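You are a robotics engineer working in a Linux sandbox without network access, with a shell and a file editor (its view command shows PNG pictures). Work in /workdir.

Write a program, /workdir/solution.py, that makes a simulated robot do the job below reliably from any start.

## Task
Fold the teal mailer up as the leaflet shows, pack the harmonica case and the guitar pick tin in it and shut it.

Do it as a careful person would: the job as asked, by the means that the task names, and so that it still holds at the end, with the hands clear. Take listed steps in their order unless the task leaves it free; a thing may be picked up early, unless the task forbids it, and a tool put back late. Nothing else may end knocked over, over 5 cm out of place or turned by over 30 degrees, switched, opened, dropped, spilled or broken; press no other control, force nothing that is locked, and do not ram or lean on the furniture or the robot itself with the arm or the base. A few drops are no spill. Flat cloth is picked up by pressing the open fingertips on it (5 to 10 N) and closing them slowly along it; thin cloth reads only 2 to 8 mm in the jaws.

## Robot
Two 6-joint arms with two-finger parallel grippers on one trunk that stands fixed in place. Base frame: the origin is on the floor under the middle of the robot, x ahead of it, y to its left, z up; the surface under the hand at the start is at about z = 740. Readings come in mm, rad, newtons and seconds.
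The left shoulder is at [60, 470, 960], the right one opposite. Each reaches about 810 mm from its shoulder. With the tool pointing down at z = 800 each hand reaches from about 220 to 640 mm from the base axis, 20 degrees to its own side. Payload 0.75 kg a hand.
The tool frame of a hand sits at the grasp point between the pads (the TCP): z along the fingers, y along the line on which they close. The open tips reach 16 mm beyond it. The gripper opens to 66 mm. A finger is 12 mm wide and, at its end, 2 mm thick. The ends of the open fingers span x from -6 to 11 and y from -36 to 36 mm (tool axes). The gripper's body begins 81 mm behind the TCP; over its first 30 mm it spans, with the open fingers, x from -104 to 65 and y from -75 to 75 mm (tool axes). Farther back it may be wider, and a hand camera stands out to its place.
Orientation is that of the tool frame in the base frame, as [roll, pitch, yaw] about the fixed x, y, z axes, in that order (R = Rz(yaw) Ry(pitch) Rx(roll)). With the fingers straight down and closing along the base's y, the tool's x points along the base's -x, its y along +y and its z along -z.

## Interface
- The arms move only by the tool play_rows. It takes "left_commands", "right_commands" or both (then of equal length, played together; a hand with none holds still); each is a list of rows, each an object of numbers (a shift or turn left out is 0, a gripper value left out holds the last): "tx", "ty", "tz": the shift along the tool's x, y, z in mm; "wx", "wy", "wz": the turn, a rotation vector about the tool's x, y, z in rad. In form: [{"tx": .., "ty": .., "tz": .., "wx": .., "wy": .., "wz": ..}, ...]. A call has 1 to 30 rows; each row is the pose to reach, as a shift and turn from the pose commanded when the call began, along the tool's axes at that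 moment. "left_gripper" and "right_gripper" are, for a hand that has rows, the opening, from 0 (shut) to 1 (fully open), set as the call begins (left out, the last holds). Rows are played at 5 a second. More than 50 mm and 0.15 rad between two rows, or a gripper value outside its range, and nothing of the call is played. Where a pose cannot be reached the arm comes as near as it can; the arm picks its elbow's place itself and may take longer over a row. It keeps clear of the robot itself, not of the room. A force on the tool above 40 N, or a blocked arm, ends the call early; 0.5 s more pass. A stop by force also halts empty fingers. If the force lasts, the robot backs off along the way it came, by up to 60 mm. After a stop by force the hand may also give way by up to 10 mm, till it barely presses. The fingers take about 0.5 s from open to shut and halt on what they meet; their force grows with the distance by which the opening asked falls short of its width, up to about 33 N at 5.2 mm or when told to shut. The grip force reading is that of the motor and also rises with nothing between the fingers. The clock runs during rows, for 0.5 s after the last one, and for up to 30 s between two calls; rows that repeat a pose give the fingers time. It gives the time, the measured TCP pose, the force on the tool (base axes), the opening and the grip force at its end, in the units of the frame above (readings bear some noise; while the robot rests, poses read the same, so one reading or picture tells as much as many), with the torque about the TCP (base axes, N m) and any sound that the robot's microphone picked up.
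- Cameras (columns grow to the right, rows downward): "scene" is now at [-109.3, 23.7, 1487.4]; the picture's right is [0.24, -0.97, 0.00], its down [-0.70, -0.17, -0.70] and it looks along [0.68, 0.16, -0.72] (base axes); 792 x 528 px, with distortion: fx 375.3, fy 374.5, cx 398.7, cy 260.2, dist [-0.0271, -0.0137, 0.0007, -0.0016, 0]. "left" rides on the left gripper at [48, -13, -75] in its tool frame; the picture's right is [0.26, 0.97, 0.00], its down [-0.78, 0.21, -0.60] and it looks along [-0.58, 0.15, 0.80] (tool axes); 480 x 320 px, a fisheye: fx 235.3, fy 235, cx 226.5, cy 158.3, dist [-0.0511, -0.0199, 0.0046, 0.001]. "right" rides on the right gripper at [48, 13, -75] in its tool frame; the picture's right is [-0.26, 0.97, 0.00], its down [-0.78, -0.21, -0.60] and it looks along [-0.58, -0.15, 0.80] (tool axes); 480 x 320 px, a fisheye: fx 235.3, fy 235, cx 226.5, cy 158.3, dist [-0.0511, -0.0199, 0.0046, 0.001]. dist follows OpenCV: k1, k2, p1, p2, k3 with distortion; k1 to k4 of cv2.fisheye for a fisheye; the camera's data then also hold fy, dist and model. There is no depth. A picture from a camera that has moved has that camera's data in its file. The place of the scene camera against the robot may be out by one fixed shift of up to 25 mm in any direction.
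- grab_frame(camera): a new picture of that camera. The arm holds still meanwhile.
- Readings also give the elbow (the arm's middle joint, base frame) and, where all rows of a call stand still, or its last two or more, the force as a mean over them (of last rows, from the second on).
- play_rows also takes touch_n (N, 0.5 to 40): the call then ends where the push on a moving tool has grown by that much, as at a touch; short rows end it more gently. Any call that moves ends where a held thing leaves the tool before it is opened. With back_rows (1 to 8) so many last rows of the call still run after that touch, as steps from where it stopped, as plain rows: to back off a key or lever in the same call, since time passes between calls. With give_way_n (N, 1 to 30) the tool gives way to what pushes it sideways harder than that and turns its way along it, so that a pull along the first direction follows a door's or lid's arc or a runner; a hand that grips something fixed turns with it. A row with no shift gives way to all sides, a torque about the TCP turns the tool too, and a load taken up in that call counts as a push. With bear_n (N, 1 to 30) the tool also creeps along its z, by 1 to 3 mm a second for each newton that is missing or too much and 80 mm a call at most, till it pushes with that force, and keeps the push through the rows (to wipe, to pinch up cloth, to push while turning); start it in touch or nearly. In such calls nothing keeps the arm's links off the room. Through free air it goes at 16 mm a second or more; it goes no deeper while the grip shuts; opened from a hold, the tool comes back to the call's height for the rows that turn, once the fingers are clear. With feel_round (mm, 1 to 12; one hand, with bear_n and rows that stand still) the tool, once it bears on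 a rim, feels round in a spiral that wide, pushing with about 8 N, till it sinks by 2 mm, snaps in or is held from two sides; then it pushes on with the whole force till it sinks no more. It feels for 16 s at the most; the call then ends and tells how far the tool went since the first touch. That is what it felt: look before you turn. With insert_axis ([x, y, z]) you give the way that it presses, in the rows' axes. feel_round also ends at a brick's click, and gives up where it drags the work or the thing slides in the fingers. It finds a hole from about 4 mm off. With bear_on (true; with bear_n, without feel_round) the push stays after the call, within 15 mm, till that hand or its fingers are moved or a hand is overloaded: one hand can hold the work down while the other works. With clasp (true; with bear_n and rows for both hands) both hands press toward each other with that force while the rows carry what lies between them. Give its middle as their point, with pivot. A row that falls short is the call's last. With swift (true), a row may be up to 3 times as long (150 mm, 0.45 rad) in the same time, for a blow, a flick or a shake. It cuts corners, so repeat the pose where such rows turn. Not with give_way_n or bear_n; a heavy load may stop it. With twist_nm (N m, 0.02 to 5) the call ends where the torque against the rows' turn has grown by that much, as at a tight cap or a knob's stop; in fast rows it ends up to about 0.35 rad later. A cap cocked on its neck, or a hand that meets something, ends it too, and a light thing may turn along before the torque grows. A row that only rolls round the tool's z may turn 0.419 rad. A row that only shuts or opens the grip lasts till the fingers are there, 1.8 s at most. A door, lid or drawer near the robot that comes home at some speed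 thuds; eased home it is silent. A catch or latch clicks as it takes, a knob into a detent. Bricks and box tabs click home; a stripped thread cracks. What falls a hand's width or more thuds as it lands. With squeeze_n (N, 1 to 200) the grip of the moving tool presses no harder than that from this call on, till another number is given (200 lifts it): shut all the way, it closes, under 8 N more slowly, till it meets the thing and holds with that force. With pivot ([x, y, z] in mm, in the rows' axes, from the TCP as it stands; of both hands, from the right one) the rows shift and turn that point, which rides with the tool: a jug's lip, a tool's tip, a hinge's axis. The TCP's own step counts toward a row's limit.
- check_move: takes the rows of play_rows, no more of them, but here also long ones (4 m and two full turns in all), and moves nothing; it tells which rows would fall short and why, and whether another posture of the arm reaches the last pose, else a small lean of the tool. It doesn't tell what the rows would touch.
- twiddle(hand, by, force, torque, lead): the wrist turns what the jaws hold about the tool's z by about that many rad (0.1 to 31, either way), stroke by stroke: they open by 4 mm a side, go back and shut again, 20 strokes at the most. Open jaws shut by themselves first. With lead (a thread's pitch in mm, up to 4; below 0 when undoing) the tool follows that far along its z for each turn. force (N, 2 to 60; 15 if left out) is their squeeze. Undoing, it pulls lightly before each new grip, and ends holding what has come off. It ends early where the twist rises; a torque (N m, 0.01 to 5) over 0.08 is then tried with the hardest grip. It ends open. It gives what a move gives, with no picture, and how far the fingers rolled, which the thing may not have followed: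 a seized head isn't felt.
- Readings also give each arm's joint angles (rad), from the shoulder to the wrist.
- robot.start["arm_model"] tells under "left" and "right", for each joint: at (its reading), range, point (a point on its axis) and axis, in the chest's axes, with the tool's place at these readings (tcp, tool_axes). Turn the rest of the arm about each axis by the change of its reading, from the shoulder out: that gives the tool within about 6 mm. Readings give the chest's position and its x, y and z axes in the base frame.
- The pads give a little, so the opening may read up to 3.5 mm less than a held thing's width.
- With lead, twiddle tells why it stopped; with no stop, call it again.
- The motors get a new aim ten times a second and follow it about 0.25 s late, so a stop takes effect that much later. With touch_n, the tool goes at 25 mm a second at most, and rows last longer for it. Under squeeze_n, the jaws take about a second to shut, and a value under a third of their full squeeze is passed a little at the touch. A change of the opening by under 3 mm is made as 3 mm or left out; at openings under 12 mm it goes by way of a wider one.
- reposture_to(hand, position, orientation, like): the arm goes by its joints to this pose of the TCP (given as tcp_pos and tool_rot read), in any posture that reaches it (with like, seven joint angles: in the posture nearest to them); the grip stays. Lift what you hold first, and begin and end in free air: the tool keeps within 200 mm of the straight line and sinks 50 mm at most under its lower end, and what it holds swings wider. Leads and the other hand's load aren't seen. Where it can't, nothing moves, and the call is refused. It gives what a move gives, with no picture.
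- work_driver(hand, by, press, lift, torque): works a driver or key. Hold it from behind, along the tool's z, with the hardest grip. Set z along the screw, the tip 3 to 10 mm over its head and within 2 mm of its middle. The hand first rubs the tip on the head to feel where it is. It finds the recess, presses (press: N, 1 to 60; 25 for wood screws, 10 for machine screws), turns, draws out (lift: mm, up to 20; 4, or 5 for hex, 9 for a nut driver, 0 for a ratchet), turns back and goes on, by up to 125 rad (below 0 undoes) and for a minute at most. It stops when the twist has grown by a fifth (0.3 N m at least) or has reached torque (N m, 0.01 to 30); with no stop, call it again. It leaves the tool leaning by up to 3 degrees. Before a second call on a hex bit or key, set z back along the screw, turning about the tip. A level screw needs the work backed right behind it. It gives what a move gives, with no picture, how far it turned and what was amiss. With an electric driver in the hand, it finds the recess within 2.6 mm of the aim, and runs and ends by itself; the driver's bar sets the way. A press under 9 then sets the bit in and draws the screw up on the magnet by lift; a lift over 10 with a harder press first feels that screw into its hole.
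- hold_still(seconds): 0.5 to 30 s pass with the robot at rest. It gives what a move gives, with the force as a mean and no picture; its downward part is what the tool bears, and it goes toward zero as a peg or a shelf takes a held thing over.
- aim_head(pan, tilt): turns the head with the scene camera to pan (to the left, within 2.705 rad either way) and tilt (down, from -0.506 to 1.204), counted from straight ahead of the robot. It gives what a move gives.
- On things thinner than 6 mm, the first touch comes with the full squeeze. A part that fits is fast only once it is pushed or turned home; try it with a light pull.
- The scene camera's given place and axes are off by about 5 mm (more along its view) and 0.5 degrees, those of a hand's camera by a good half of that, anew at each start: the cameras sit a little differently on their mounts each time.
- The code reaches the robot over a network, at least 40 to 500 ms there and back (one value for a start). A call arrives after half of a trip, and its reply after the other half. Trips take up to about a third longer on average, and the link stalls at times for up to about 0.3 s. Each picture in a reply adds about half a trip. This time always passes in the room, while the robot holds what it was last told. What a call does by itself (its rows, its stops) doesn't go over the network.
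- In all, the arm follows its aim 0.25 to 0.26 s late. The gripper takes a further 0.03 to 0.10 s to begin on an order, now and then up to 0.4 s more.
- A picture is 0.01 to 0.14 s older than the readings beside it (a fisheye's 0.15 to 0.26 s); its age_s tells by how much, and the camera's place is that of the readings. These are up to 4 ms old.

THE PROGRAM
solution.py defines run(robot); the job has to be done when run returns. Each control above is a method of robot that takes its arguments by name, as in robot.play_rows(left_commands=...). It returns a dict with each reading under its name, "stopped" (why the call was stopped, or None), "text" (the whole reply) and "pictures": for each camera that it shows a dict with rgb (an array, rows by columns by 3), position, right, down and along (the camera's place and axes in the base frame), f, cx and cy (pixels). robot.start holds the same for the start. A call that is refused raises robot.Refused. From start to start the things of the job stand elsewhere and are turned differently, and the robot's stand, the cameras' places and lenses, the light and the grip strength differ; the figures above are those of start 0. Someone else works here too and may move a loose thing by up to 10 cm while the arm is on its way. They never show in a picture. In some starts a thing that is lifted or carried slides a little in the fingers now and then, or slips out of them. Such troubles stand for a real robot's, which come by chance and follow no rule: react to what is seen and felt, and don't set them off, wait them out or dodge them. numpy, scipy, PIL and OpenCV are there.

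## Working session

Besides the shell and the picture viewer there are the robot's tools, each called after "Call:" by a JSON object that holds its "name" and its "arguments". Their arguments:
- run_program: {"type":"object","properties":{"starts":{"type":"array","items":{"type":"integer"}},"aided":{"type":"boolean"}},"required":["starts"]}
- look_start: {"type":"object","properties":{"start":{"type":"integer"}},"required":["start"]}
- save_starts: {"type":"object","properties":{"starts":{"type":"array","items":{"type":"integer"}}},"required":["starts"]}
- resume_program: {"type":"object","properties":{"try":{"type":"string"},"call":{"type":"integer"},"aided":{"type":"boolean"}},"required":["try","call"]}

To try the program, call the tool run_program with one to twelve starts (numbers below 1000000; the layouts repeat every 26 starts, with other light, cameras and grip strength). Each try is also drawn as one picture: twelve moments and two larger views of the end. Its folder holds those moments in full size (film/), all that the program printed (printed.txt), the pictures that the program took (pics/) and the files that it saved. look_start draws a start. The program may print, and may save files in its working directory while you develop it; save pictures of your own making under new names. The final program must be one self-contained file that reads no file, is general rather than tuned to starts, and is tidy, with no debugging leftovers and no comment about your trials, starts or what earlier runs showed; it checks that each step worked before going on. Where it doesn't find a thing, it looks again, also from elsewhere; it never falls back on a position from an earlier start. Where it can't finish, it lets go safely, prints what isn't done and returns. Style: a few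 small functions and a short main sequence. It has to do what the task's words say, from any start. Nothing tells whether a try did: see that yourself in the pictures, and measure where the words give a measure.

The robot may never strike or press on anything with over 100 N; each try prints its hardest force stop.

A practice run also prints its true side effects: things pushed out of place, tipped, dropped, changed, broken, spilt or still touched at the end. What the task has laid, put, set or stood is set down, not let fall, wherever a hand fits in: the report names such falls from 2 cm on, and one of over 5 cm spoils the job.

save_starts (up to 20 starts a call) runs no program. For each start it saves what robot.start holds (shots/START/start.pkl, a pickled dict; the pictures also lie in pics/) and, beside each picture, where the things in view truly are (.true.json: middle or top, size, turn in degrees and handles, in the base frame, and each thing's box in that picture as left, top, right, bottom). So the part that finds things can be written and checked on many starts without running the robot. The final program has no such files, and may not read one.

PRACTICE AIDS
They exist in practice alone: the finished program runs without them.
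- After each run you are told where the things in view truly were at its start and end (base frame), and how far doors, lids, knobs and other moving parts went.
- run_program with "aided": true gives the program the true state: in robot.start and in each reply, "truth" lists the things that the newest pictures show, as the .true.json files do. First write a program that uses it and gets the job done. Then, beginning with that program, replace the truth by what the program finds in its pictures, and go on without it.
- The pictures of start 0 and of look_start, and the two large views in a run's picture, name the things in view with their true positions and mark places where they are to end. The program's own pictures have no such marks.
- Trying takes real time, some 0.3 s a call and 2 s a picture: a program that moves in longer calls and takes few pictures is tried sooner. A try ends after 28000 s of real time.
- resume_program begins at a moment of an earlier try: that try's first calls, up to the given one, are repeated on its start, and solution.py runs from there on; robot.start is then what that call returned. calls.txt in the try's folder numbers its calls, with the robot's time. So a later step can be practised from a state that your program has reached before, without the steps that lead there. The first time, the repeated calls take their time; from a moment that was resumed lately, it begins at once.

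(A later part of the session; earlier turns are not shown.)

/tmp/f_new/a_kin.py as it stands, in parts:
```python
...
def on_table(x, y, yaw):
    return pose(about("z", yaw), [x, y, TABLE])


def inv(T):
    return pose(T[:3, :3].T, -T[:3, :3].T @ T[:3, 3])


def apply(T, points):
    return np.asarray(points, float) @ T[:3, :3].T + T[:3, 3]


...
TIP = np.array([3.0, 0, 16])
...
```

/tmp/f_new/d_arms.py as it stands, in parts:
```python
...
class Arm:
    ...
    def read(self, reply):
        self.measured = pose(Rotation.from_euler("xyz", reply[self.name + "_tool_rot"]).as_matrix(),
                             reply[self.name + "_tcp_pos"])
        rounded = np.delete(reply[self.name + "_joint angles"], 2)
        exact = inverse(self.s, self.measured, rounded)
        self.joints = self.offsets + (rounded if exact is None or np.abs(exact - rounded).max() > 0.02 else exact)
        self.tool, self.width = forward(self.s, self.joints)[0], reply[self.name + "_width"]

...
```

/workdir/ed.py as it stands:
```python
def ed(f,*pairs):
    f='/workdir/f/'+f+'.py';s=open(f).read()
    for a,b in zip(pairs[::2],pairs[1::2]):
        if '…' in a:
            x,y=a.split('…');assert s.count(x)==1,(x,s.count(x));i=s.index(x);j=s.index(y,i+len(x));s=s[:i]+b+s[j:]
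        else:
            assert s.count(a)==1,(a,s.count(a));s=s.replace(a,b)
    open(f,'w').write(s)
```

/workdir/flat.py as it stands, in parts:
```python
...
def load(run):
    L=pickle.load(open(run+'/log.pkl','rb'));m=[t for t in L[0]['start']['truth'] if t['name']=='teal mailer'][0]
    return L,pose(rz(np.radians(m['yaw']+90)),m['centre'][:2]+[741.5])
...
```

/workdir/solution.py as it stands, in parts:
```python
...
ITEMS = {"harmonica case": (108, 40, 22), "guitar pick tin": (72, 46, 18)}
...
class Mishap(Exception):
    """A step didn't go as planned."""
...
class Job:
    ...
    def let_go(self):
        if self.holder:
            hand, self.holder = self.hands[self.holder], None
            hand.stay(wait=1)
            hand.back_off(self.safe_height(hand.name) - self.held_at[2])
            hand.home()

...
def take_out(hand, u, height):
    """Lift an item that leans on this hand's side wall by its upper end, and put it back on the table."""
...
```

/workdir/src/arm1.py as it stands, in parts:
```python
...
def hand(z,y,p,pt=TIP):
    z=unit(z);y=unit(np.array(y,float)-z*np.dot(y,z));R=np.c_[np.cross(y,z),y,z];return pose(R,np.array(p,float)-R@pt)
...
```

```bash
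cd /workdir && python3 - <<'E'
from vt import *
for r in '048_start13 049_start21 050_start10 058_start174 058_start182 059_start187 060_start197 060_start200'.split():
    L=pickle.load(open('runs/%s/log.pkl'%r,'rb'));t0=None
    for e in L:
        if e['kind']=='move':
            if e['where'].startswith('pick'): t0=e['t']
            st=str(e['reply'].get('stopped'))
            if 'left the tool' in st and e['step'][:4] in('move','pack'):
                h='left' if 'left hand' in st else 'right'
                print(r,e['step'],e['where'],'dt %.1f'%(e['t']-t0),apply(inv(on_table(*e['place']))@e['arms'][h]['tool'],TIP).round())
E
grep -n -i "stop" runs/056_start169/calls.txt | head; python3 - <<'E'
L=open('/workdir/runs/056_start169/calls.txt').read().split('\n')
for i,l in enumerate(L):
    if 'stop' in l: print(*L[i-7:i+1],sep=' | ')
E
```

```text
048_start13 move the pick tin aside park:8 dt 2.2 [ -88. -309.   22.]
049_start21 move the harmonica case aside park:9 dt 4.0 [192. 269.  26.]
050_start10 pack the harmonica case put_in:5 dt 3.4 [  6. 316.  39.]
058_start174 pack the harmonica case put_in:6 dt 4.4 [ -1. 234.  42.]
058_start182 pack the harmonica case put_in:6 dt 2.7 [  5. 379.  34.]
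059_start187 pack the harmonica case put_in:6 dt 3.5 [  4. 304.  39.]
060_start197 move the harmonica case aside park:9 dt 2.9 [179. 267.  26.]
060_start200 pack the harmonica case put_in:10 dt 3.9 [  1. 260.  42.]
```

```bash
cd /workdir && python3 - <<'E'
from ed import ed
ed('e_steps','''    job, length = hand.job, ITEMS[item][0]
    job.let_go()''','''    job, (length, width, _) = hand.job, ITEMS[item]
    job.let_go()''',
'''    if hand.arm.s * v + length / 2 > 85:
        take_out(hand, (front + rear) / 2, 0.55 * length)
        raise Mishap(f"the {item} leaned on the side wall")
''','''    on_wall = hand.arm.s * v + length / 2 > 85
    if on_wall:
        take_out(hand, (front + rear) / 2, 0.55 * length)
    if on_wall or rear - front > width + 15:
        raise Mishap(f"the {item} doesn't lie flat and straight in the mailer")
''','''(-19, -32, -4), "harmonica case": (12.5, 15, -22)}''','''(-19, -31, -4), "harmonica case": (12.5, 13, -22)}''')
E
./build MISHAPS=9; python3 dry2.py 3 11 | grep -v branch | cut -c1-250; ./build final; cp -r f f061; sed -n 1,58p solution.py; python3 -m pyflakes solution.py; awk 'length>120' solution.py; grep -n "print(" solution.py; wc -l solution.py
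```

```text
The mailer is packed and shut.
== start 3 475 calls 5290 rows
   l table: get_under:10(5) raise_wall:14(4) raise_wall:16(2) crimp_ear:17(4) crimp_ear:18(4) crimp_ear:20(3) crimp_ear:23(5) crimp_ear:24(5) crimp_ear:25(6)
   l jump: get_under:8(-0.32) fold_sides:10(-0.34) fold_sides:21(-0.34)
   hands f+-rail: bend:14(25) bend:17(25)
   hands f--rail: bend:14(20) bend:17(21) raise_side:24(28)
   r table: crimp_ear:16(1) crimp_ear:17(0.69) crimp_ear:18(0.69) crimp_ear:20(-0.67) crimp_ear:23(4) crimp_ear:24(4) crimp_ear:25(5) crimp_ear:32(6) crimp_ear:33(6) get_under:10(5)
   hands rail-f-: raise_side:24(28)
   r jump: fold_sides:10(-0.34) fold_sides:21(-0.34)
   hands rail-rail: click_tabs:3(26) click_tabs:9(26) click_tabs:10(26) fold_sides:18(26) fold_sides:19(27)
The mailer is packed and shut.
== start 11 453 calls 5038 rows
   l table: get_under:10(5) raise_wall:14(4) raise_wall:16(2) crimp_ear:17(4) crimp_ear:18(4) crimp_ear:20(3) crimp_ear:23(5) crimp_ear:24(5) crimp_ear:25(6)
   l jump: get_under:8(-0.33) fold_sides:10(-0.35) fold_sides:21(-0.35)
   hands f+-rail: bend:14(25) bend:17(25)
   hands f--rail: bend:14(20) bend:17(21) raise_side:24(28)
   r table: crimp_ear:16(1) crimp_ear:17(0.7) crimp_ear:18(0.7) crimp_ear:20(-0.65) crimp_ear:23(4) crimp_ear:24(4) crimp_ear:25(5) crimp_ear:32(6) crimp_ear:33(6) get_under:10(5)
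   hands rail-f-: raise_side:24(28)
   r jump: fold_sides:10(-0.35) fold_sides:21(-0.35)
   hands rail-rail: click_tabs:3(26) click_tabs:9(26) click_tabs:10(26) fold_sides:18(26) fold_sides:19(27)
"""Fold the teal mailer, pack the harmonica case and the pick tin, and shut it."""
import re

import cv2
import numpy as np
from scipy.spatial.transform import Rotation

# ---------------------------------------------------------------- geometry (mm)

SIDE = {"left": 1, "right": -1}
OTHER = {"left": "right", "right": "left"}
TABLE = 740.0


def turn(vector):
    return cv2.Rodrigues(np.asarray(vector, float))[0]


def about(axis, angle):
    return turn(angle * np.eye(3)["xyz".index(axis)])


def pose(R=np.eye(3), p=(0, 0, 0)):
    T = np.eye(4)
    T[:3, :3], T[:3, 3] = R, p
    return T


def on_table(x, y, yaw):
    return pose(about("z", yaw), [x, y, TABLE])


def inv(T):
    return pose(T[:3, :3].T, -T[:3, :3].T @ T[:3, 3])


def apply(T, points):
    return np.asarray(points, float) @ T[:3, :3].T + T[:3, 3]


def raised(T, height):
    return pose(p=[0, 0, height]) @ T


def backed(T, distance):
    return T @ pose(p=[0, 0, -distance])


def unit(v):
    return v / (np.linalg.norm(v, axis=-1, keepdims=True) + 1e-9)


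def twist(A, B):
    """The shift and rotation vector from A to B, along A's axes."""
    D = inv(A) @ B
    return np.r_[D[:3, 3], Rotation.from_matrix(D[:3, :3]).as_rotvec()]


1568:            print(f"{name}: {mishap}")
1596:    print("Not done: " + ", ".join(step[0] for step in plan) if plan else "The mailer is packed and shut.")
1596 solution.py
python3.13: No module named pyflakes
```

Call:
{"name": "run_program", "arguments": {"starts": [202,203,204,205,206,207,208,209,210,211,212,213]}}

```text
start 202: the program ran to its end; ended at 899 s after 626 calls; force stops 0; side effects: none; picture: runs/061_start202/film.png
truly, at the start (base frame, mm): teal mailer middle [363.0, -15.0, 741.0], turned -87.0 degrees; harmonica case middle [394.0, 390.0, 751.0], turned -150.0 degrees; teal mailer inside top [367.0, -15.0, 743.0], turned -87.0 degrees; guitar pick tin middle [342.0, -290.0, 750.0], turned 175.0 degrees; teal mailer right outer wall middle [370.0, -136.0, 741.0], turned to -0.0 degrees (shut 90.0, open 0.0); teal mailer right wall top middle [372.0, -171.0, 741.0], turned to 0.0 degrees (shut 90.0, open 0.0); teal mailer right back ear middle [454.0, -118.0, 741.0], turned to 0.0 degrees (shut 90.0, open 0.0); teal mailer left inner wall middle [352.0, 177.0, 741.0], turned to 0.0 degrees (shut 90.0, open 0.0); teal mailer right inner wall middle [374.0, -207.0, 741.0], turned to 0.0 degrees (shut 90.0, open 0.0); teal mailer left wall top middle [354.0, 142.0, 741.0], turned to 0.0 degrees (shut 90.0, open 0.0); teal mailer left outer wall middle [356.0, 106.0, 741.0], turned to -0.0 degrees (shut 90.0, open 0.0); teal mailer right front ear middle [285.0, -128.0, 741.0], turned to -0.0 degrees (shut 90.0, open 0.0); teal mailer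 back wall middle [450.0, -10.0, 741.0], turned to -0.0 degrees (shut 90.0, open 0.0); teal mailer left back ear middle [442.0, 99.0, 741.0], turned to 0.0 degrees (shut 90.0, open 0.0); teal mailer right lid wing middle [540.0, -106.0, 741.0], turned to 0.0 degrees (shut 90.0, open 0.0); teal mailer left front ear middle [272.0, 89.0, 741.0], turned to -0.0 degrees (shut 90.0, open 0.0)
truly, at the end (base frame, mm): teal mailer middle [384.0, -2.0, 741.0], turned -93.0 degrees; teal mailer right wall top middle [380.0, -87.0, 806.0], turned to 93.3 degrees (shut 90.0, open 0.0); teal mailer left wall top middle [388.0, 83.0, 806.0], turned to 93.7 degrees (shut 90.0, open 0.0); teal mailer right outer wall middle [379.0, -91.0, 774.0], turned to 89.6 degrees (shut 90.0, open 0.0); teal mailer right inner wall middle [380.0, -83.0, 774.0], turned to 86.0 degrees (shut 90.0, open 0.0); teal mailer left outer wall middle [389.0, 86.0, 774.0], turned to 89.6 degrees (shut 90.0, open 0.0); teal mailer left inner wall middle [388.0, 79.0, 774.0], turned to 85.6 degrees (shut 90.0, open 0.0); teal mailer lid middle [384.0, -2.0, 804.0], turned to 91.5 degrees (shut 90.0, open 0.0); teal mailer front wall middle [330.0, 1.0, 774.0], turned to 89.3 degrees (shut 90.0, open 0.0); teal mailer back wall middle [437.0, -5.0, 774.0], turned to 91.0 degrees (shut 90.0, open 0.0); linen napkin middle [654.0, -438.0, 757.0], its own corners [[676.0, -423.0, 741.0], [694.0, -521.0, 743.0], [715.0, -515.0, 761.0], [665.0, -305.0, 741.0]], 28% lying open
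truly, parts that move: teal mailer right outer wall turns from 90 (shut) to 0 (open) degrees: -0 at the start, -0 to 90.6 on the way, 89.6 at the end; teal mailer right wall top turns from 90 (shut) to 0 (open) degrees: 0 at the start, -6.2 to 98.9 on the way, 93.3 at the end; teal mailer right back ear turns from 90 (shut) to 0 (open) degrees: 0 at the start, -78 to 172 on the way, 89.5 at the end; teal mailer left inner wall turns from 90 (shut) to 0 (open) degrees: 0 at the start, 0 to 109.5 on the way, 85.6 at the end; teal mailer right inner wall turns from 90 (shut) to 0 (open) degrees: 0 at the start, 0 to 108.8 on the way, 86 at the end; teal mailer left wall top turns from 90 (shut) to 0 (open) degrees: 0 at the start, -4.8 to 98.8 on the way, 93.7 at the end; teal mailer left outer wall turns from 90 (shut) to 0 (open) degrees: -0 at the start, -0 to 90.5 on the way, 89.6 at the end; teal mailer right front ear turns from 90 (shut) to 0 (open) degrees: -0 at the start, -55.1 to 172 on the way, 89.5 at the end
The mailer is packed and shut.

start 203: the program ran to its end; ended at 1073 s after 656 calls; force stops 0; side effects: none; picture: runs/061_start203/film.png
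truly, at the start (base frame, mm): teal mailer middle [366.0, 99.0, 741.0], turned -65.0 degrees; harmonica case middle [284.0, 413.0, 751.0], turned -135.0 degrees; teal mailer inside top [369.0, 101.0, 743.0], turned -65.0 degrees; guitar pick tin middle [415.0, -245.0, 749.0], turned -177.0 degrees; teal mailer right front ear middle [335.0, -36.0, 741.0], turned to -0.0 degrees (shut 90.0, open 0.0); teal mailer right wall top middle [432.0, -43.0, 741.0], turned to 0.0 degrees (shut 90.0, open 0.0); teal mailer right outer wall middle [417.0, -11.0, 741.0], turned to -0.0 degrees (shut 90.0, open 0.0); teal mailer right inner wall middle [447.0, -75.0, 741.0], turned to 0.0 degrees (shut 90.0, open 0.0); teal mailer left outer wall middle [314.0, 208.0, 741.0], turned to -0.0 degrees (shut 90.0, open 0.0); teal mailer left back ear middle [396.0, 234.0, 741.0], turned to 0.0 degrees (shut 90.0, open 0.0); teal mailer left wall top middle [299.0, 241.0, 741.0], turned to 0.0 degrees (shut 90.0, open 0.0); teal mailer front wall middle [288.0, 62.0, 741.0], turned to 0.0 degrees (shut 90.0, open 0.0); teal mailer left inner wall middle [284.0, 273.0, 741.0], turned to 0.0 degrees (shut 90.0, open 0.0); teal mailer right back ear middle [489.0, 37.0, 741.0], turned to 0.0 degrees (shut 90.0, open 0.0); teal mailer left front ear middle [242.0, 161.0, 741.0], turned to -0.0 degrees (shut 90.0, open 0.0); teal mailer left lid wing middle [478.0, 263.0, 741.0], turned to 0.0 degrees (shut 90.0, open 0.0)
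truly, at the end (base frame, mm): teal mailer middle [381.0, -9.0, 741.0], turned -90.0 degrees; teal mailer right wall top middle [381.0, -95.0, 806.0], turned to 93.2 degrees (shut 90.0, open 0.0); teal mailer left wall top middle [382.0, 76.0, 806.0], turned to 93.0 degrees (shut 90.0, open 0.0); teal mailer right outer wall middle [381.0, -98.0, 774.0], turned to 89.6 degrees (shut 90.0, open 0.0); teal mailer right inner wall middle [381.0, -91.0, 774.0], turned to 86.1 degrees (shut 90.0, open 0.0); teal mailer left outer wall middle [382.0, 79.0, 774.0], turned to 89.6 degrees (shut 90.0, open 0.0); teal mailer left inner wall middle [382.0, 72.0, 774.0], turned to 86.4 degrees (shut 90.0, open 0.0); teal mailer lid middle [382.0, -9.0, 804.0], turned to 91.5 degrees (shut 90.0, open 0.0); teal mailer front wall middle [327.0, -9.0, 774.0], turned to 89.4 degrees (shut 90.0, open 0.0); teal mailer tuck flap middle [330.0, -9.0, 773.0], turned to 88.1 degrees (shut 90.0, open 0.0); teal mailer back wall middle [435.0, -10.0, 774.0], turned to 91.0 degrees (shut 90.0, open 0.0); mailer leaflet middle [762.0, 231.0, 873.0], turned -75.0 degrees; linen napkin middle [738.0, -360.0, 757.0], its own corners [[756.0, -341.0, 741.0], [792.0, -434.0, 743.0], [812.0, -424.0, 761.0], [723.0, -227.0, 741.0]], 28% lying open
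truly, parts that move: teal mailer right front ear turns from 90 (shut) to 0 (open) degrees: -0 at the start, -56.8 to 172 on the way, 89.6 at the end; teal mailer right wall top turns from 90 (shut) to 0 (open) degrees: 0 at the start, -6.2 to 99 on the way, 93.2 at the end; teal mailer right outer wall turns from 90 (shut) to 0 (open) degrees: -0 at the start, -0 to 90.6 on the way, 89.6 at the end; teal mailer right inner wall turns from 90 (shut) to 0 (open) degrees: 0 at the start, 0 to 109.7 on the way, 86.1 at the end; teal mailer left outer wall turns from 90 (shut) to 0 (open) degrees: -0 at the start, -0 to 90.6 on the way, 89.6 at the end; teal mailer left back ear turns from 90 (shut) to 0 (open) degrees: 0 at the start, -77.9 to 172 on the way, 89.5 at the end; teal mailer left wall top turns from 90 (shut) to 0 (open) degrees: 0 at the start, -3.8 to 99 on the way, 93 at the end; teal mailer front wall turns from 90 (shut) to 0 (open) degrees: 0 at the start, 0 to 154.6 on the way, 89.4 at the end
move the harmonica case aside: stopped in row 7 (left hand): the held thing left the tool; the commanded pose is now the measured one
move the pick tin aside: the guitar pick tin isn't in the fingers
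The mailer is packed and shut.

start 204: the program ran to its end; ended at 986 s after 657 calls; force stops 0; side effects: none; picture: runs/061_start204/film.png
truly, at the start (base frame, mm): teal mailer middle [329.0, -122.0, 741.0], turned -119.0 degrees; harmonica case middle [375.0, 241.0, 751.0], turned -105.0 degrees; teal mailer inside top [333.0, -124.0, 743.0], turned -119.0 degrees; guitar pick tin middle [241.0, -427.0, 749.0], turned 64.0 degrees; teal mailer right back ear middle [352.0, -258.0, 741.0], turned to 0.0 degrees (shut 90.0, open 0.0); teal mailer right lid wing middle [431.0, -292.0, 741.0], turned to 0.0 degrees (shut 90.0, open 0.0); teal mailer right wall top middle [254.0, -260.0, 741.0], turned to 0.0 degrees (shut 90.0, open 0.0); teal mailer right outer wall middle [271.0, -228.0, 741.0], turned to -0.0 degrees (shut 90.0, open 0.0); teal mailer right inner wall middle [237.0, -291.0, 741.0], turned to 0.0 degrees (shut 90.0, open 0.0); teal mailer back wall middle [405.0, -163.0, 741.0], turned to -0.0 degrees (shut 90.0, open 0.0); teal mailer lid middle [480.0, -204.0, 741.0], turned to -0.0 degrees (shut 90.0, open 0.0); teal mailer right front ear middle [202.0, -177.0, 741.0], turned to -0.0 degrees (shut 90.0, open 0.0); teal mailer left front ear middle [306.0, 14.0, 741.0], turned to -0.0 degrees (shut 90.0, open 0.0); teal mailer tuck flap middle [551.0, -243.0, 741.0], turned to -0.0 degrees (shut 90.0, open 0.0); teal mailer left outer wall middle [387.0, -16.0, 741.0], turned to -0.0 degrees (shut 90.0, open 0.0); teal mailer left wall top middle [404.0, 16.0, 741.0], turned to 0.0 degrees (shut 90.0, open 0.0)
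truly, at the end (base frame, mm): teal mailer middle [377.0, -5.0, 741.0], turned -92.0 degrees; teal mailer right wall top middle [374.0, -90.0, 806.0], turned to 93.7 degrees (shut 90.0, open 0.0); teal mailer right outer wall middle [374.0, -93.0, 774.0], turned to 89.6 degrees (shut 90.0, open 0.0); teal mailer left wall top middle [381.0, 80.0, 806.0], turned to 93.0 degrees (shut 90.0, open 0.0); teal mailer right lid wing middle [376.0, -82.0, 780.0], turned to 89.1 degrees (shut 90.0, open 0.0); teal mailer right inner wall middle [374.0, -86.0, 774.0], turned to 85.6 degrees (shut 90.0, open 0.0); teal mailer left outer wall middle [381.0, 83.0, 774.0], turned to 89.6 degrees (shut 90.0, open 0.0); teal mailer left inner wall middle [381.0, 76.0, 774.0], turned to 86.4 degrees (shut 90.0, open 0.0); teal mailer lid middle [378.0, -5.0, 804.0], turned to 91.5 degrees (shut 90.0, open 0.0); teal mailer front wall middle [323.0, -3.0, 774.0], turned to 89.4 degrees (shut 90.0, open 0.0); teal mailer back wall middle [431.0, -7.0, 774.0], turned to 91.0 degrees (shut 90.0, open 0.0); blue shorts middle [598.0, 442.0, 766.0], its own corners (two of the hem, then the upper outer ends) [[527.0, 483.0, 741.0], [702.0, 460.0, 741.0], [586.0, 439.0, 761.0], [582.0, 470.0, 768.0]], the middle of its top edge [534.0, 494.0, 764.0], 21% lying open; mailer leaflet middle [727.0, -131.0, 873.0], turned -100.0 degrees
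truly, parts that move: teal mailer right back ear turns from 90 (shut) to 0 (open) degrees: 0 at the start, -77.8 to 172 on the way, 89.5 at the end; teal mailer right lid wing turns from 90 (shut) to 0 (open) degrees: 0 at the start, 0 to 121.1 on the way, 89.1 at the end; teal mailer right wall top turns from 90 (shut) to 0 (open) degrees: 0 at the start, -4.6 to 99.2 on the way, 93.7 at the end; teal mailer right outer wall turns from 90 (shut) to 0 (open) degrees: -0 at the start, -0 to 90.6 on the way, 89.6 at the end; teal mailer right inner wall turns from 90 (shut) to 0 (open) degrees: 0 at the start, -0.8 to 109.7 on the way, 85.6 at the end; teal mailer back wall turns from 90 (shut) to 0 (open) degrees: -0 at the start, -0 to 161 on the way, 91 at the end; teal mailer lid turns from 90 (shut) to 0 (open) degrees: -0 at the start, -84.9 to 91.5 on the way, 91.5 at the end; teal mailer right front ear turns from 90 (shut) to 0 (open) degrees: -0 at the start, -50.8 to 172 on the way, 89.5 at the end
The mailer is packed and shut.

start 205: the program ran to its end; ended at 988 s after 673 calls; force stops 0; side effects: none; picture: runs/061_start205/film.png
truly, at the start (base frame, mm): teal mailer middle [329.0, 123.0, 741.0], turned -112.0 degrees; harmonica case middle [229.0, 370.0, 751.0], turned 137.0 degrees; teal mailer inside top [333.0, 121.0, 743.0], turned -112.0 degrees; guitar pick tin middle [391.0, -229.0, 749.0], turned -105.0 degrees; teal mailer right wall top middle [270.0, -23.0, 741.0], turned to 0.0 degrees (shut 90.0, open 0.0); teal mailer right inner wall middle [257.0, -55.0, 741.0], turned to 0.0 degrees (shut 90.0, open 0.0); teal mailer right outer wall middle [284.0, 11.0, 741.0], turned to -0.0 degrees (shut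 90.0, open 0.0); teal mailer right back ear middle [367.0, -10.0, 741.0], turned to 0.0 degrees (shut 90.0, open 0.0); teal mailer right front ear middle [209.0, 54.0, 741.0], turned to -0.0 degrees (shut 90.0, open 0.0); teal mailer left inner wall middle [401.0, 301.0, 741.0], turned to 0.0 degrees (shut 90.0, open 0.0); teal mailer left wall top middle [388.0, 268.0, 741.0], turned to 0.0 degrees (shut 90.0, open 0.0); teal mailer right lid wing middle [450.0, -35.0, 741.0], turned to 0.0 degrees (shut 90.0, open 0.0); teal mailer back wall middle [409.0, 90.0, 741.0], turned to -0.0 degrees (shut 90.0, open 0.0); teal mailer left outer wall middle [374.0, 235.0, 741.0], turned to -0.0 degrees (shut 90.0, open 0.0); teal mailer front wall middle [249.0, 155.0, 741.0], turned to 0.0 degrees (shut 90.0, open 0.0); teal mailer left front ear middle [291.0, 256.0, 741.0], turned to -0.0 degrees (shut 90.0, open 0.0)
truly, at the end (base frame, mm): teal mailer middle [377.0, -2.0, 741.0], turned -90.0 degrees; teal mailer left wall top middle [376.0, 84.0, 806.0], turned to 93.7 degrees (shut 90.0, open 0.0); teal mailer right wall top middle [377.0, -87.0, 806.0], turned to 94.1 degrees (shut 90.0, open 0.0); teal mailer right outer wall middle [377.0, -90.0, 774.0], turned to 89.6 degrees (shut 90.0, open 0.0); teal mailer left outer wall middle [376.0, 87.0, 774.0], turned to 89.6 degrees (shut 90.0, open 0.0); teal mailer right inner wall middle [377.0, -83.0, 774.0], turned to 85.6 degrees (shut 90.0, open 0.0); teal mailer left inner wall middle [376.0, 80.0, 774.0], turned to 85.7 degrees (shut 90.0, open 0.0); teal mailer lid middle [377.0, -2.0, 804.0], turned to 91.5 degrees (shut 90.0, open 0.0); teal mailer front wall middle [322.0, -2.0, 774.0], turned to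 89.3 degrees (shut 90.0, open 0.0); teal mailer tuck flap middle [325.0, -2.0, 773.0], turned to 88.1 degrees (shut 90.0, open 0.0); mailer leaflet middle [733.0, 201.0, 873.0], turned -77.0 degrees; linen napkin middle [709.0, -391.0, 757.0], its own corners [[727.0, -373.0, 741.0], [763.0, -465.0, 743.0], [782.0, -456.0, 761.0], [695.0, -258.0, 741.0]], 28% lying open
truly, parts that move: teal mailer right wall top turns from 90 (shut) to 0 (open) degrees: 0 at the start, -5.3 to 99 on the way, 94.1 at the end; teal mailer right inner wall turns from 90 (shut) to 0 (open) degrees: 0 at the start, 0 to 109.1 on the way, 85.6 at the end; teal mailer right outer wall turns from 90 (shut) to 0 (open) degrees: -0 at the start, -0 to 90.5 on the way, 89.6 at the end; teal mailer right back ear turns from 90 (shut) to 0 (open) degrees: 0 at the start, -78.1 to 172 on the way, 89.5 at the end; teal mailer right front ear turns from 90 (shut) to 0 (open) degrees: -0 at the start, -52.6 to 172 on the way, 89.5 at the end; teal mailer left inner wall turns from 90 (shut) to 0 (open) degrees: 0 at the start, 0 to 109.4 on the way, 85.7 at the end; teal mailer left wall top turns from 90 (shut) to 0 (open) degrees: 0 at the start, -5.2 to 98.8 on the way, 93.7 at the end; teal mailer right lid wing turns from 90 (shut) to 0 (open) degrees: 0 at the start, 0 to 114.1 on the way, 88.7 at the end
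pack the pick tin: stopped in row 5 (right hand): the held thing left the tool; the commanded pose is now the measured one
pack the harmonica case: stopped in row 26 (left hand): the held thing left the tool; the commanded pose is now the measured one
The mailer is packed and shut.

start 206: the program ran to its end; ended at 969 s after 610 calls; force stops 0; side effects: none; picture: runs/061_start206/film.png
truly, at the start (base frame, mm): teal mailer middle [372.0, 116.0, 741.0], turned -48.0 degrees; harmonica case middle [312.0, 451.0, 751.0], turned -34.0 degrees; teal mailer inside top [375.0, 119.0, 743.0], turned -48.0 degrees; guitar pick tin middle [381.0, -186.0, 749.0], turned 47.0 degrees; teal mailer front wall middle [307.0, 59.0, 741.0], turned to 0.0 degrees (shut 90.0, open 0.0); teal mailer right front ear middle [380.0, -22.0, 741.0], turned to -0.0 degrees (shut 90.0, open 0.0); teal mailer left lid wing middle [433.0, 305.0, 741.0], turned to 0.0 degrees (shut 90.0, open 0.0); teal mailer left front ear middle [236.0, 141.0, 741.0], turned to -0.0 degrees (shut 90.0, open 0.0); teal mailer right outer wall middle [452.0, 26.0, 741.0], turned to -0.0 degrees (shut 90.0, open 0.0); teal mailer right wall top middle [476.0, -1.0, 741.0], turned to 0.0 degrees (shut 90.0, open 0.0); teal mailer left back ear middle [364.0, 254.0, 741.0], turned to 0.0 degrees (shut 90.0, open 0.0); teal mailer right inner wall middle [499.0, -28.0, 741.0], turned to 0.0 degrees (shut 90.0, open 0.0); teal mailer left outer wall middle [292.0, 207.0, 741.0], turned to -0.0 degrees (shut 90.0, open 0.0); teal mailer left inner wall middle [245.0, 260.0, 741.0], turned to 0.0 degrees (shut 90.0, open 0.0); teal mailer left wall top middle [268.0, 234.0,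 741.0], turned to 0.0 degrees (shut 90.0, open 0.0); teal mailer lid middle [500.0, 230.0, 741.0], turned to -0.0 degrees (shut 90.0, open 0.0)
truly, at the end (base frame, mm): teal mailer middle [378.0, -2.0, 741.0], turned -92.0 degrees; teal mailer right wall top middle [375.0, -87.0, 806.0], turned to 93.8 degrees (shut 90.0, open 0.0); teal mailer left wall top middle [380.0, 84.0, 806.0], turned to 93.7 degrees (shut 90.0, open 0.0); teal mailer right outer wall middle [375.0, -90.0, 774.0], turned to 89.6 degrees (shut 90.0, open 0.0); teal mailer left outer wall middle [380.0, 87.0, 774.0], turned to 89.6 degrees (shut 90.0, open 0.0); teal mailer right inner wall middle [375.0, -83.0, 774.0], turned to 85.6 degrees (shut 90.0, open 0.0); teal mailer right lid wing middle [377.0, -79.0, 780.0], turned to 89.1 degrees (shut 90.0, open 0.0); teal mailer left inner wall middle [380.0, 80.0, 774.0], turned to 85.7 degrees (shut 90.0, open 0.0); teal mailer lid middle [378.0, -2.0, 804.0], turned to 91.5 degrees (shut 90.0, open 0.0); teal mailer front wall middle [323.0, 0.0, 774.0], turned to 89.4 degrees (shut 90.0, open 0.0); linen napkin middle [696.0, -335.0, 757.0], its own corners [[715.0, -318.0, 741.0], [746.0, -412.0, 743.0], [766.0, -403.0, 761.0], [689.0, -202.0, 741.0]], 28% lying open
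truly, parts that move: teal mailer front wall turns from 90 (shut) to 0 (open) degrees: 0 at the start, 0 to 148.4 on the way, 89.4 at the end; teal mailer right front ear turns from 90 (shut) to 0 (open) degrees: -0 at the start, -33.5 to 172 on the way, 89.5 at the end; teal mailer left lid wing turns from 90 (shut) to 0 (open) degrees: 0 at the start, -1.4 to 122.8 on the way, 89.1 at the end; teal mailer left front ear turns from 90 (shut) to 0 (open) degrees: -0 at the start, -33.3 to 172 on the way, 89.5 at the end; teal mailer right outer wall turns from 90 (shut) to 0 (open) degrees: -0 at the start, -0 to 90.7 on the way, 89.6 at the end; teal mailer right wall top turns from 90 (shut) to 0 (open) degrees: 0 at the start, -7.3 to 94.9 on the way, 93.8 at the end; teal mailer left back ear turns from 90 (shut) to 0 (open) degrees: 0 at the start, -77.2 to 172 on the way, 89.5 at the end; teal mailer right inner wall turns from 90 (shut) to 0 (open) degrees: 0 at the start, 0 to 109.9 on the way, 85.6 at the end
The mailer is packed and shut.

start 207: the program ran to its end; ended at 990 s after 630 calls; force stops 0; side effects: none; picture: runs/061_start207/film.png
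truly, at the start (base frame, mm): teal mailer middle [351.0, -75.0, 741.0], turned -96.0 degrees; harmonica case middle [411.0, 291.0, 751.0], turned 160.0 degrees; teal mailer inside top [355.0, -76.0, 743.0], turned -96.0 degrees; guitar pick tin middle [272.0, -352.0, 749.0], turned -163.0 degrees; teal mailer left wall top middle [368.0, 81.0, 741.0], turned to 0.0 degrees (shut 90.0, open 0.0); teal mailer left inner wall middle [371.0, 116.0, 741.0], turned to 0.0 degrees (shut 90.0, open 0.0); teal mailer left outer wall middle [364.0, 45.0, 741.0], turned to -0.0 degrees (shut 90.0, open 0.0); teal mailer left front ear middle [278.0, 42.0, 741.0], turned to -0.0 degrees (shut 90.0, open 0.0); teal mailer left back ear middle [447.0, 24.0, 741.0], turned to 0.0 degrees (shut 90.0, open 0.0); teal mailer front wall middle [265.0, -66.0, 741.0], turned to 0.0 degrees (shut 90.0, open 0.0); teal mailer right wall top middle [334.0, -231.0, 741.0], turned to 0.0 degrees (shut 90.0, open 0.0); teal mailer right inner wall middle [331.0, -266.0, 741.0], turned to 0.0 degrees (shut 90.0, open 0.0); teal mailer right outer wall middle [338.0, -195.0, 741.0], turned to -0.0 degrees (shut 90.0, open 0.0); teal mailer back wall middle [437.0, -84.0, 741.0], turned to -0.0 degrees (shut 90.0, open 0.0); teal mailer left lid wing middle [532.0, 7.0, 741.0], turned to 0.0 degrees (shut 90.0, open 0.0); teal mailer right back ear middle [424.0, -192.0, 741.0], turned to 0.0 degrees (shut 90.0, open 0.0)
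truly, at the end (base frame, mm): teal mailer middle [385.0, 3.0, 741.0], turned -92.0 degrees; teal mailer left wall top middle [388.0, 89.0, 806.0], turned to 93.5 degrees (shut 90.0, open 0.0); teal mailer right wall top middle [383.0, -82.0, 806.0], turned to 93.1 degrees (shut 90.0, open 0.0); teal mailer left outer wall middle [388.0, 92.0, 774.0], turned to 89.6 degrees (shut 90.0, open 0.0); teal mailer right outer wall middle [383.0, -85.0, 774.0], turned to 89.6 degrees (shut 90.0, open 0.0); teal mailer left inner wall middle [387.0, 85.0, 774.0], turned to 85.9 degrees (shut 90.0, open 0.0); teal mailer right inner wall middle [383.0, -78.0, 774.0], turned to 86.3 degrees (shut 90.0, open 0.0); teal mailer lid middle [386.0, 3.0, 804.0], turned to 91.5 degrees (shut 90.0, open 0.0); teal mailer front wall middle [331.0, 5.0, 774.0], turned to 89.4 degrees (shut 90.0, open 0.0); teal mailer back wall middle [439.0, 2.0, 774.0], turned to 91.0 degrees (shut 90.0, open 0.0); linen napkin middle [543.0, -562.0, 757.0], its own corners [[566.0, -550.0, 741.0], [572.0, -649.0, 743.0], [593.0, -646.0, 761.0], [570.0, -431.0, 741.0]], 28% lying open; mailer leaflet middle [736.0, -131.0, 873.0], turned -100.0 degrees; blue shorts middle [574.0, 558.0, 766.0], its own corners (two of the hem, then the upper outer ends) [[501.0, 594.0, 741.0], [677.0, 582.0, 741.0], [563.0, 554.0, 761.0], [556.0, 585.0, 768.0]], the middle of its top edge [507.0, 605.0, 765.0], 21% lying open
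truly, parts that move: teal mailer left wall top turns from 90 (shut) to 0 (open) degrees: 0 at the start, -5.4 to 98.7 on the way, 93.5 at the end; teal mailer left inner wall turns from 90 (shut) to 0 (open) degrees: 0 at the start, 0 to 109.2 on the way, 85.9 at the end; teal mailer left outer wall turns from 90 (shut) to 0 (open) degrees: -0 at the start, -0 to 90.6 on the way, 89.6 at the end; teal mailer left front ear turns from 90 (shut) to 0 (open) degrees: -0 at the start, -47.2 to 172 on the way, 89.8 at the end; teal mailer left back ear turns from 90 (shut) to 0 (open) degrees: 0 at the start, -77 to 172 on the way, 89.5 at the end; teal mailer front wall turns from 90 (shut) to 0 (open) degrees: 0 at the start, 0 to 151.8 on the way, 89.4 at the end; teal mailer right wall top turns from 90 (shut) to 0 (open) degrees: 0 at the start, -5.9 to 98.1 on the way, 93.1 at the end; teal mailer right inner wall turns from 90 (shut) to 0 (open) degrees: 0 at the start, 0 to 109.3 on the way, 86.3 at the end
The mailer is packed and shut.

start 208: the program ran to its end; ended at 967 s after 654 calls; force stops 0; side effects: none; picture: runs/061_start208/film.png
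truly, at the start (base frame, mm): teal mailer middle [358.0, 16.0, 741.0], turned -89.0 degrees; harmonica case middle [367.0, 301.0, 751.0], turned -97.0 degrees; teal mailer inside top [362.0, 16.0, 743.0], turned -89.0 degrees; guitar pick tin middle [395.0, -319.0, 749.0], turned -50.0 degrees; teal mailer right outer wall middle [361.0, -105.0, 741.0], turned to -0.0 degrees (shut 90.0, open 0.0); teal mailer right wall top middle [361.0, -141.0, 741.0], turned to 0.0 degrees (shut 90.0, open 0.0); teal mailer right front ear middle [275.0, -94.0, 741.0], turned to -0.0 degrees (shut 90.0, open 0.0); teal mailer right inner wall middle [362.0, -176.0, 741.0], turned to 0.0 degrees (shut 90.0, open 0.0); teal mailer right back ear middle [445.0, -91.0, 741.0], turned to 0.0 degrees (shut 90.0, open 0.0); teal mailer left outer wall middle [356.0, 137.0, 741.0], turned to -0.0 degrees (shut 90.0, open 0.0); teal mailer left wall top middle [355.0, 173.0, 741.0], turned to 0.0 degrees (shut 90.0, open 0.0); teal mailer left front ear middle [271.0, 123.0, 741.0], turned to -0.0 degrees (shut 90.0, open 0.0); teal mailer front wall middle [272.0, 14.0, 741.0], turned to 0.0 degrees (shut 90.0, open 0.0); teal mailer left inner wall middle [354.0, 208.0, 741.0], turned to 0.0 degrees (shut 90.0, open 0.0); teal mailer back wall middle [445.0, 18.0, 741.0], turned to -0.0 degrees (shut 90.0, open 0.0); teal mailer left back ear middle [441.0, 127.0, 741.0], turned to 0.0 degrees (shut 90.0, open 0.0)
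truly, at the end (base frame, mm): teal mailer middle [380.0, -2.0, 741.0], turned -93.0 degrees; teal mailer right wall top middle [376.0, -87.0, 806.0], turned to 92.9 degrees (shut 90.0, open 0.0); teal mailer left wall top middle [384.0, 83.0, 806.0], turned to 93.3 degrees (shut 90.0, open 0.0); teal mailer right outer wall middle [375.0, -91.0, 774.0], turned to 89.6 degrees (shut 90.0, open 0.0); teal mailer right lid wing middle [377.0, -79.0, 780.0], turned to 89.1 degrees (shut 90.0, open 0.0); teal mailer right inner wall middle [376.0, -83.0, 774.0], turned to 86.4 degrees (shut 90.0, open 0.0); teal mailer left outer wall middle [384.0, 86.0, 774.0], turned to 89.6 degrees (shut 90.0, open 0.0); teal mailer left inner wall middle [384.0, 79.0, 774.0], turned to 86.0 degrees (shut 90.0, open 0.0); teal mailer lid middle [380.0, -2.0, 804.0], turned to 91.5 degrees (shut 90.0, open 0.0); teal mailer front wall middle [325.0, 1.0, 774.0], turned to 89.4 degrees (shut 90.0, open 0.0); blue shorts middle [596.0, 561.0, 766.0], its own corners (two of the hem, then the upper outer ends) [[520.0, 592.0, 741.0], [697.0, 593.0, 741.0], [585.0, 557.0, 761.0], [576.0, 587.0, 768.0]], the middle of its top edge [526.0, 604.0, 765.0], 21% lying open
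truly, parts that move: teal mailer right outer wall turns from 90 (shut) to 0 (open) degrees: -0 at the start, -0 to 90.5 on the way, 89.6 at the end; teal mailer right wall top turns from 90 (shut) to 0 (open) degrees: 0 at the start, -7.1 to 97.9 on the way, 92.9 at the end; teal mailer right front ear turns from 90 (shut) to 0 (open) degrees: -0 at the start, -51.6 to 172 on the way, 89.7 at the end; teal mailer right inner wall turns from 90 (shut) to 0 (open) degrees: 0 at the start, 0 to 109.1 on the way, 86.4 at the end; teal mailer right back ear turns from 90 (shut) to 0 (open) degrees: 0 at the start, -77.7 to 172 on the way, 89.5 at the end; teal mailer left outer wall turns from 90 (shut) to 0 (open) degrees: -0 at the start, -0 to 90.5 on the way, 89.6 at the end; teal mailer left wall top turns from 90 (shut) to 0 (open) degrees: 0 at the start, -5.5 to 98.7 on the way, 93.3 at the end; teal mailer left front ear turns from 90 (shut) to 0 (open) degrees: -0 at the start, -51.6 to 172 on the way, 89.7 at the end
pack the harmonica case: stopped in row 6 (left hand): the held thing left the tool; the commanded pose is now the measured one
The mailer is packed and shut.

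start 209: the program ran to its end; ended at 1178 s after 681 calls; force stops 0; side effects: none; picture: runs/061_start209/film.png
truly, at the start (base frame, mm): teal mailer middle [258.0, 11.0, 741.0], turned -107.0 degrees; harmonica case middle [332.0, 405.0, 751.0], turned 26.0 degrees; teal mailer inside top [262.0, 10.0, 743.0], turned -107.0 degrees; guitar pick tin middle [302.0, -288.0, 749.0], turned -73.0 degrees; teal mailer right back ear middle [308.0, -117.0, 741.0], turned to 0.0 degrees (shut 90.0, open 0.0); teal mailer right lid wing middle [393.0, -135.0, 741.0], turned to 0.0 degrees (shut 90.0, open 0.0); teal mailer left inner wall middle [313.0, 195.0, 741.0], turned to 0.0 degrees (shut 90.0, open 0.0); teal mailer right outer wall middle [223.0, -104.0, 741.0], turned to -0.0 degrees (shut 90.0, open 0.0); teal mailer right wall top middle [213.0, -139.0, 741.0], turned to 0.0 degrees (shut 90.0, open 0.0); teal mailer left wall top middle [303.0, 162.0, 741.0], turned to 0.0 degrees (shut 90.0, open 0.0); teal mailer back wall middle [341.0, -13.0, 741.0], turned to -0.0 degrees (shut 90.0, open 0.0); teal mailer right inner wall middle [203.0, -173.0, 741.0], turned to 0.0 degrees (shut 90.0, open 0.0); teal mailer lid middle [422.0, -38.0, 741.0], turned to -0.0 degrees (shut 90.0, open 0.0); teal mailer left back ear middle [371.0, 91.0, 741.0], turned to 0.0 degrees (shut 90.0, open 0.0); teal mailer left outer wall middle [293.0, 127.0, 741.0], turned to -0.0 degrees (shut 90.0, open 0.0); teal mailer left lid wing middle [451.0, 59.0, 741.0], turned to 0.0 degrees (shut 90.0, open 0.0)
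truly, at the end (base frame, mm): teal mailer middle [380.0, -7.0, 741.0], turned -92.0 degrees; teal mailer right wall top middle [378.0, -92.0, 806.0], turned to 92.7 degrees (shut 90.0, open 0.0); teal mailer left wall top middle [383.0, 78.0, 806.0], turned to 92.9 degrees (shut 90.0, open 0.0); teal mailer right outer wall middle [378.0, -96.0, 774.0], turned to 89.6 degrees (shut 90.0, open 0.0); teal mailer right lid wing middle [380.0, -85.0, 780.0], turned to 89.1 degrees (shut 90.0, open 0.0); teal mailer right inner wall middle [378.0, -88.0, 774.0], turned to 86.6 degrees (shut 90.0, open 0.0); teal mailer left outer wall middle [383.0, 81.0, 774.0], turned to 89.6 degrees (shut 90.0, open 0.0); teal mailer left inner wall middle [383.0, 74.0, 774.0], turned to 86.4 degrees (shut 90.0, open 0.0); teal mailer lid middle [381.0, -7.0, 804.0], turned to 91.5 degrees (shut 90.0, open 0.0); teal mailer front wall middle [326.0, -6.0, 774.0], turned to 89.4 degrees (shut 90.0, open 0.0); teal mailer back wall middle [434.0, -9.0, 774.0], turned to 91.0 degrees (shut 90.0, open 0.0); linen napkin middle [549.0, -496.0, 757.0], its own corners [[571.0, -483.0, 741.0], [584.0, -581.0, 743.0], [605.0, -577.0, 761.0], [568.0, -364.0, 741.0]], 28% lying open; mailer leaflet middle [715.0, 39.0, 873.0], turned -95.0 degrees; blue shorts middle [508.0, 623.0, 766.0], its own corners (two of the hem, then the upper outer ends) [[433.0, 654.0, 741.0], [610.0, 655.0, 741.0], [497.0, 619.0, 761.0], [489.0, 649.0, 768.0]], the middle of its top edge [439.0, 667.0, 765.0], 21% lying open
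truly, parts that move: teal mailer right back ear turns from 90 (shut) to 0 (open) degrees: 0 at the start, -78 to 172 on the way, 89.5 at the end; teal mailer right lid wing turns from 90 (shut) to 0 (open) degrees: 0 at the start, 0 to 120 on the way, 89.1 at the end; teal mailer left inner wall turns from 90 (shut) to 0 (open) degrees: 0 at the start, 0 to 109.2 on the way, 86.4 at the end; teal mailer right outer wall turns from 90 (shut) to 0 (open) degrees: -0 at the start, -0 to 90.9 on the way, 89.6 at the end; teal mailer right wall top turns from 90 (shut) to 0 (open) degrees: 0 at the start, -7.9 to 96.5 on the way, 92.7 at the end; teal mailer left wall top turns from 90 (shut) to 0 (open) degrees: 0 at the start, -5.1 to 96.5 on the way, 92.9 at the end; teal mailer back wall turns from 90 (shut) to 0 (open) degrees: -0 at the start, -0 to 161 on the way, 91 at the end; teal mailer right inner wall turns from 90 (shut) to 0 (open) degrees: 0 at the start, 0 to 109.1 on the way, 86.6 at the end
pack the pick tin: stopped in row 5 (right hand): the held thing left the tool; the commanded pose is now the measured one
The mailer is packed and shut.

start 210: the program ran to its end; ended at 1140 s after 679 calls; force stops 0; side effects: none; picture: runs/061_start210/film.png
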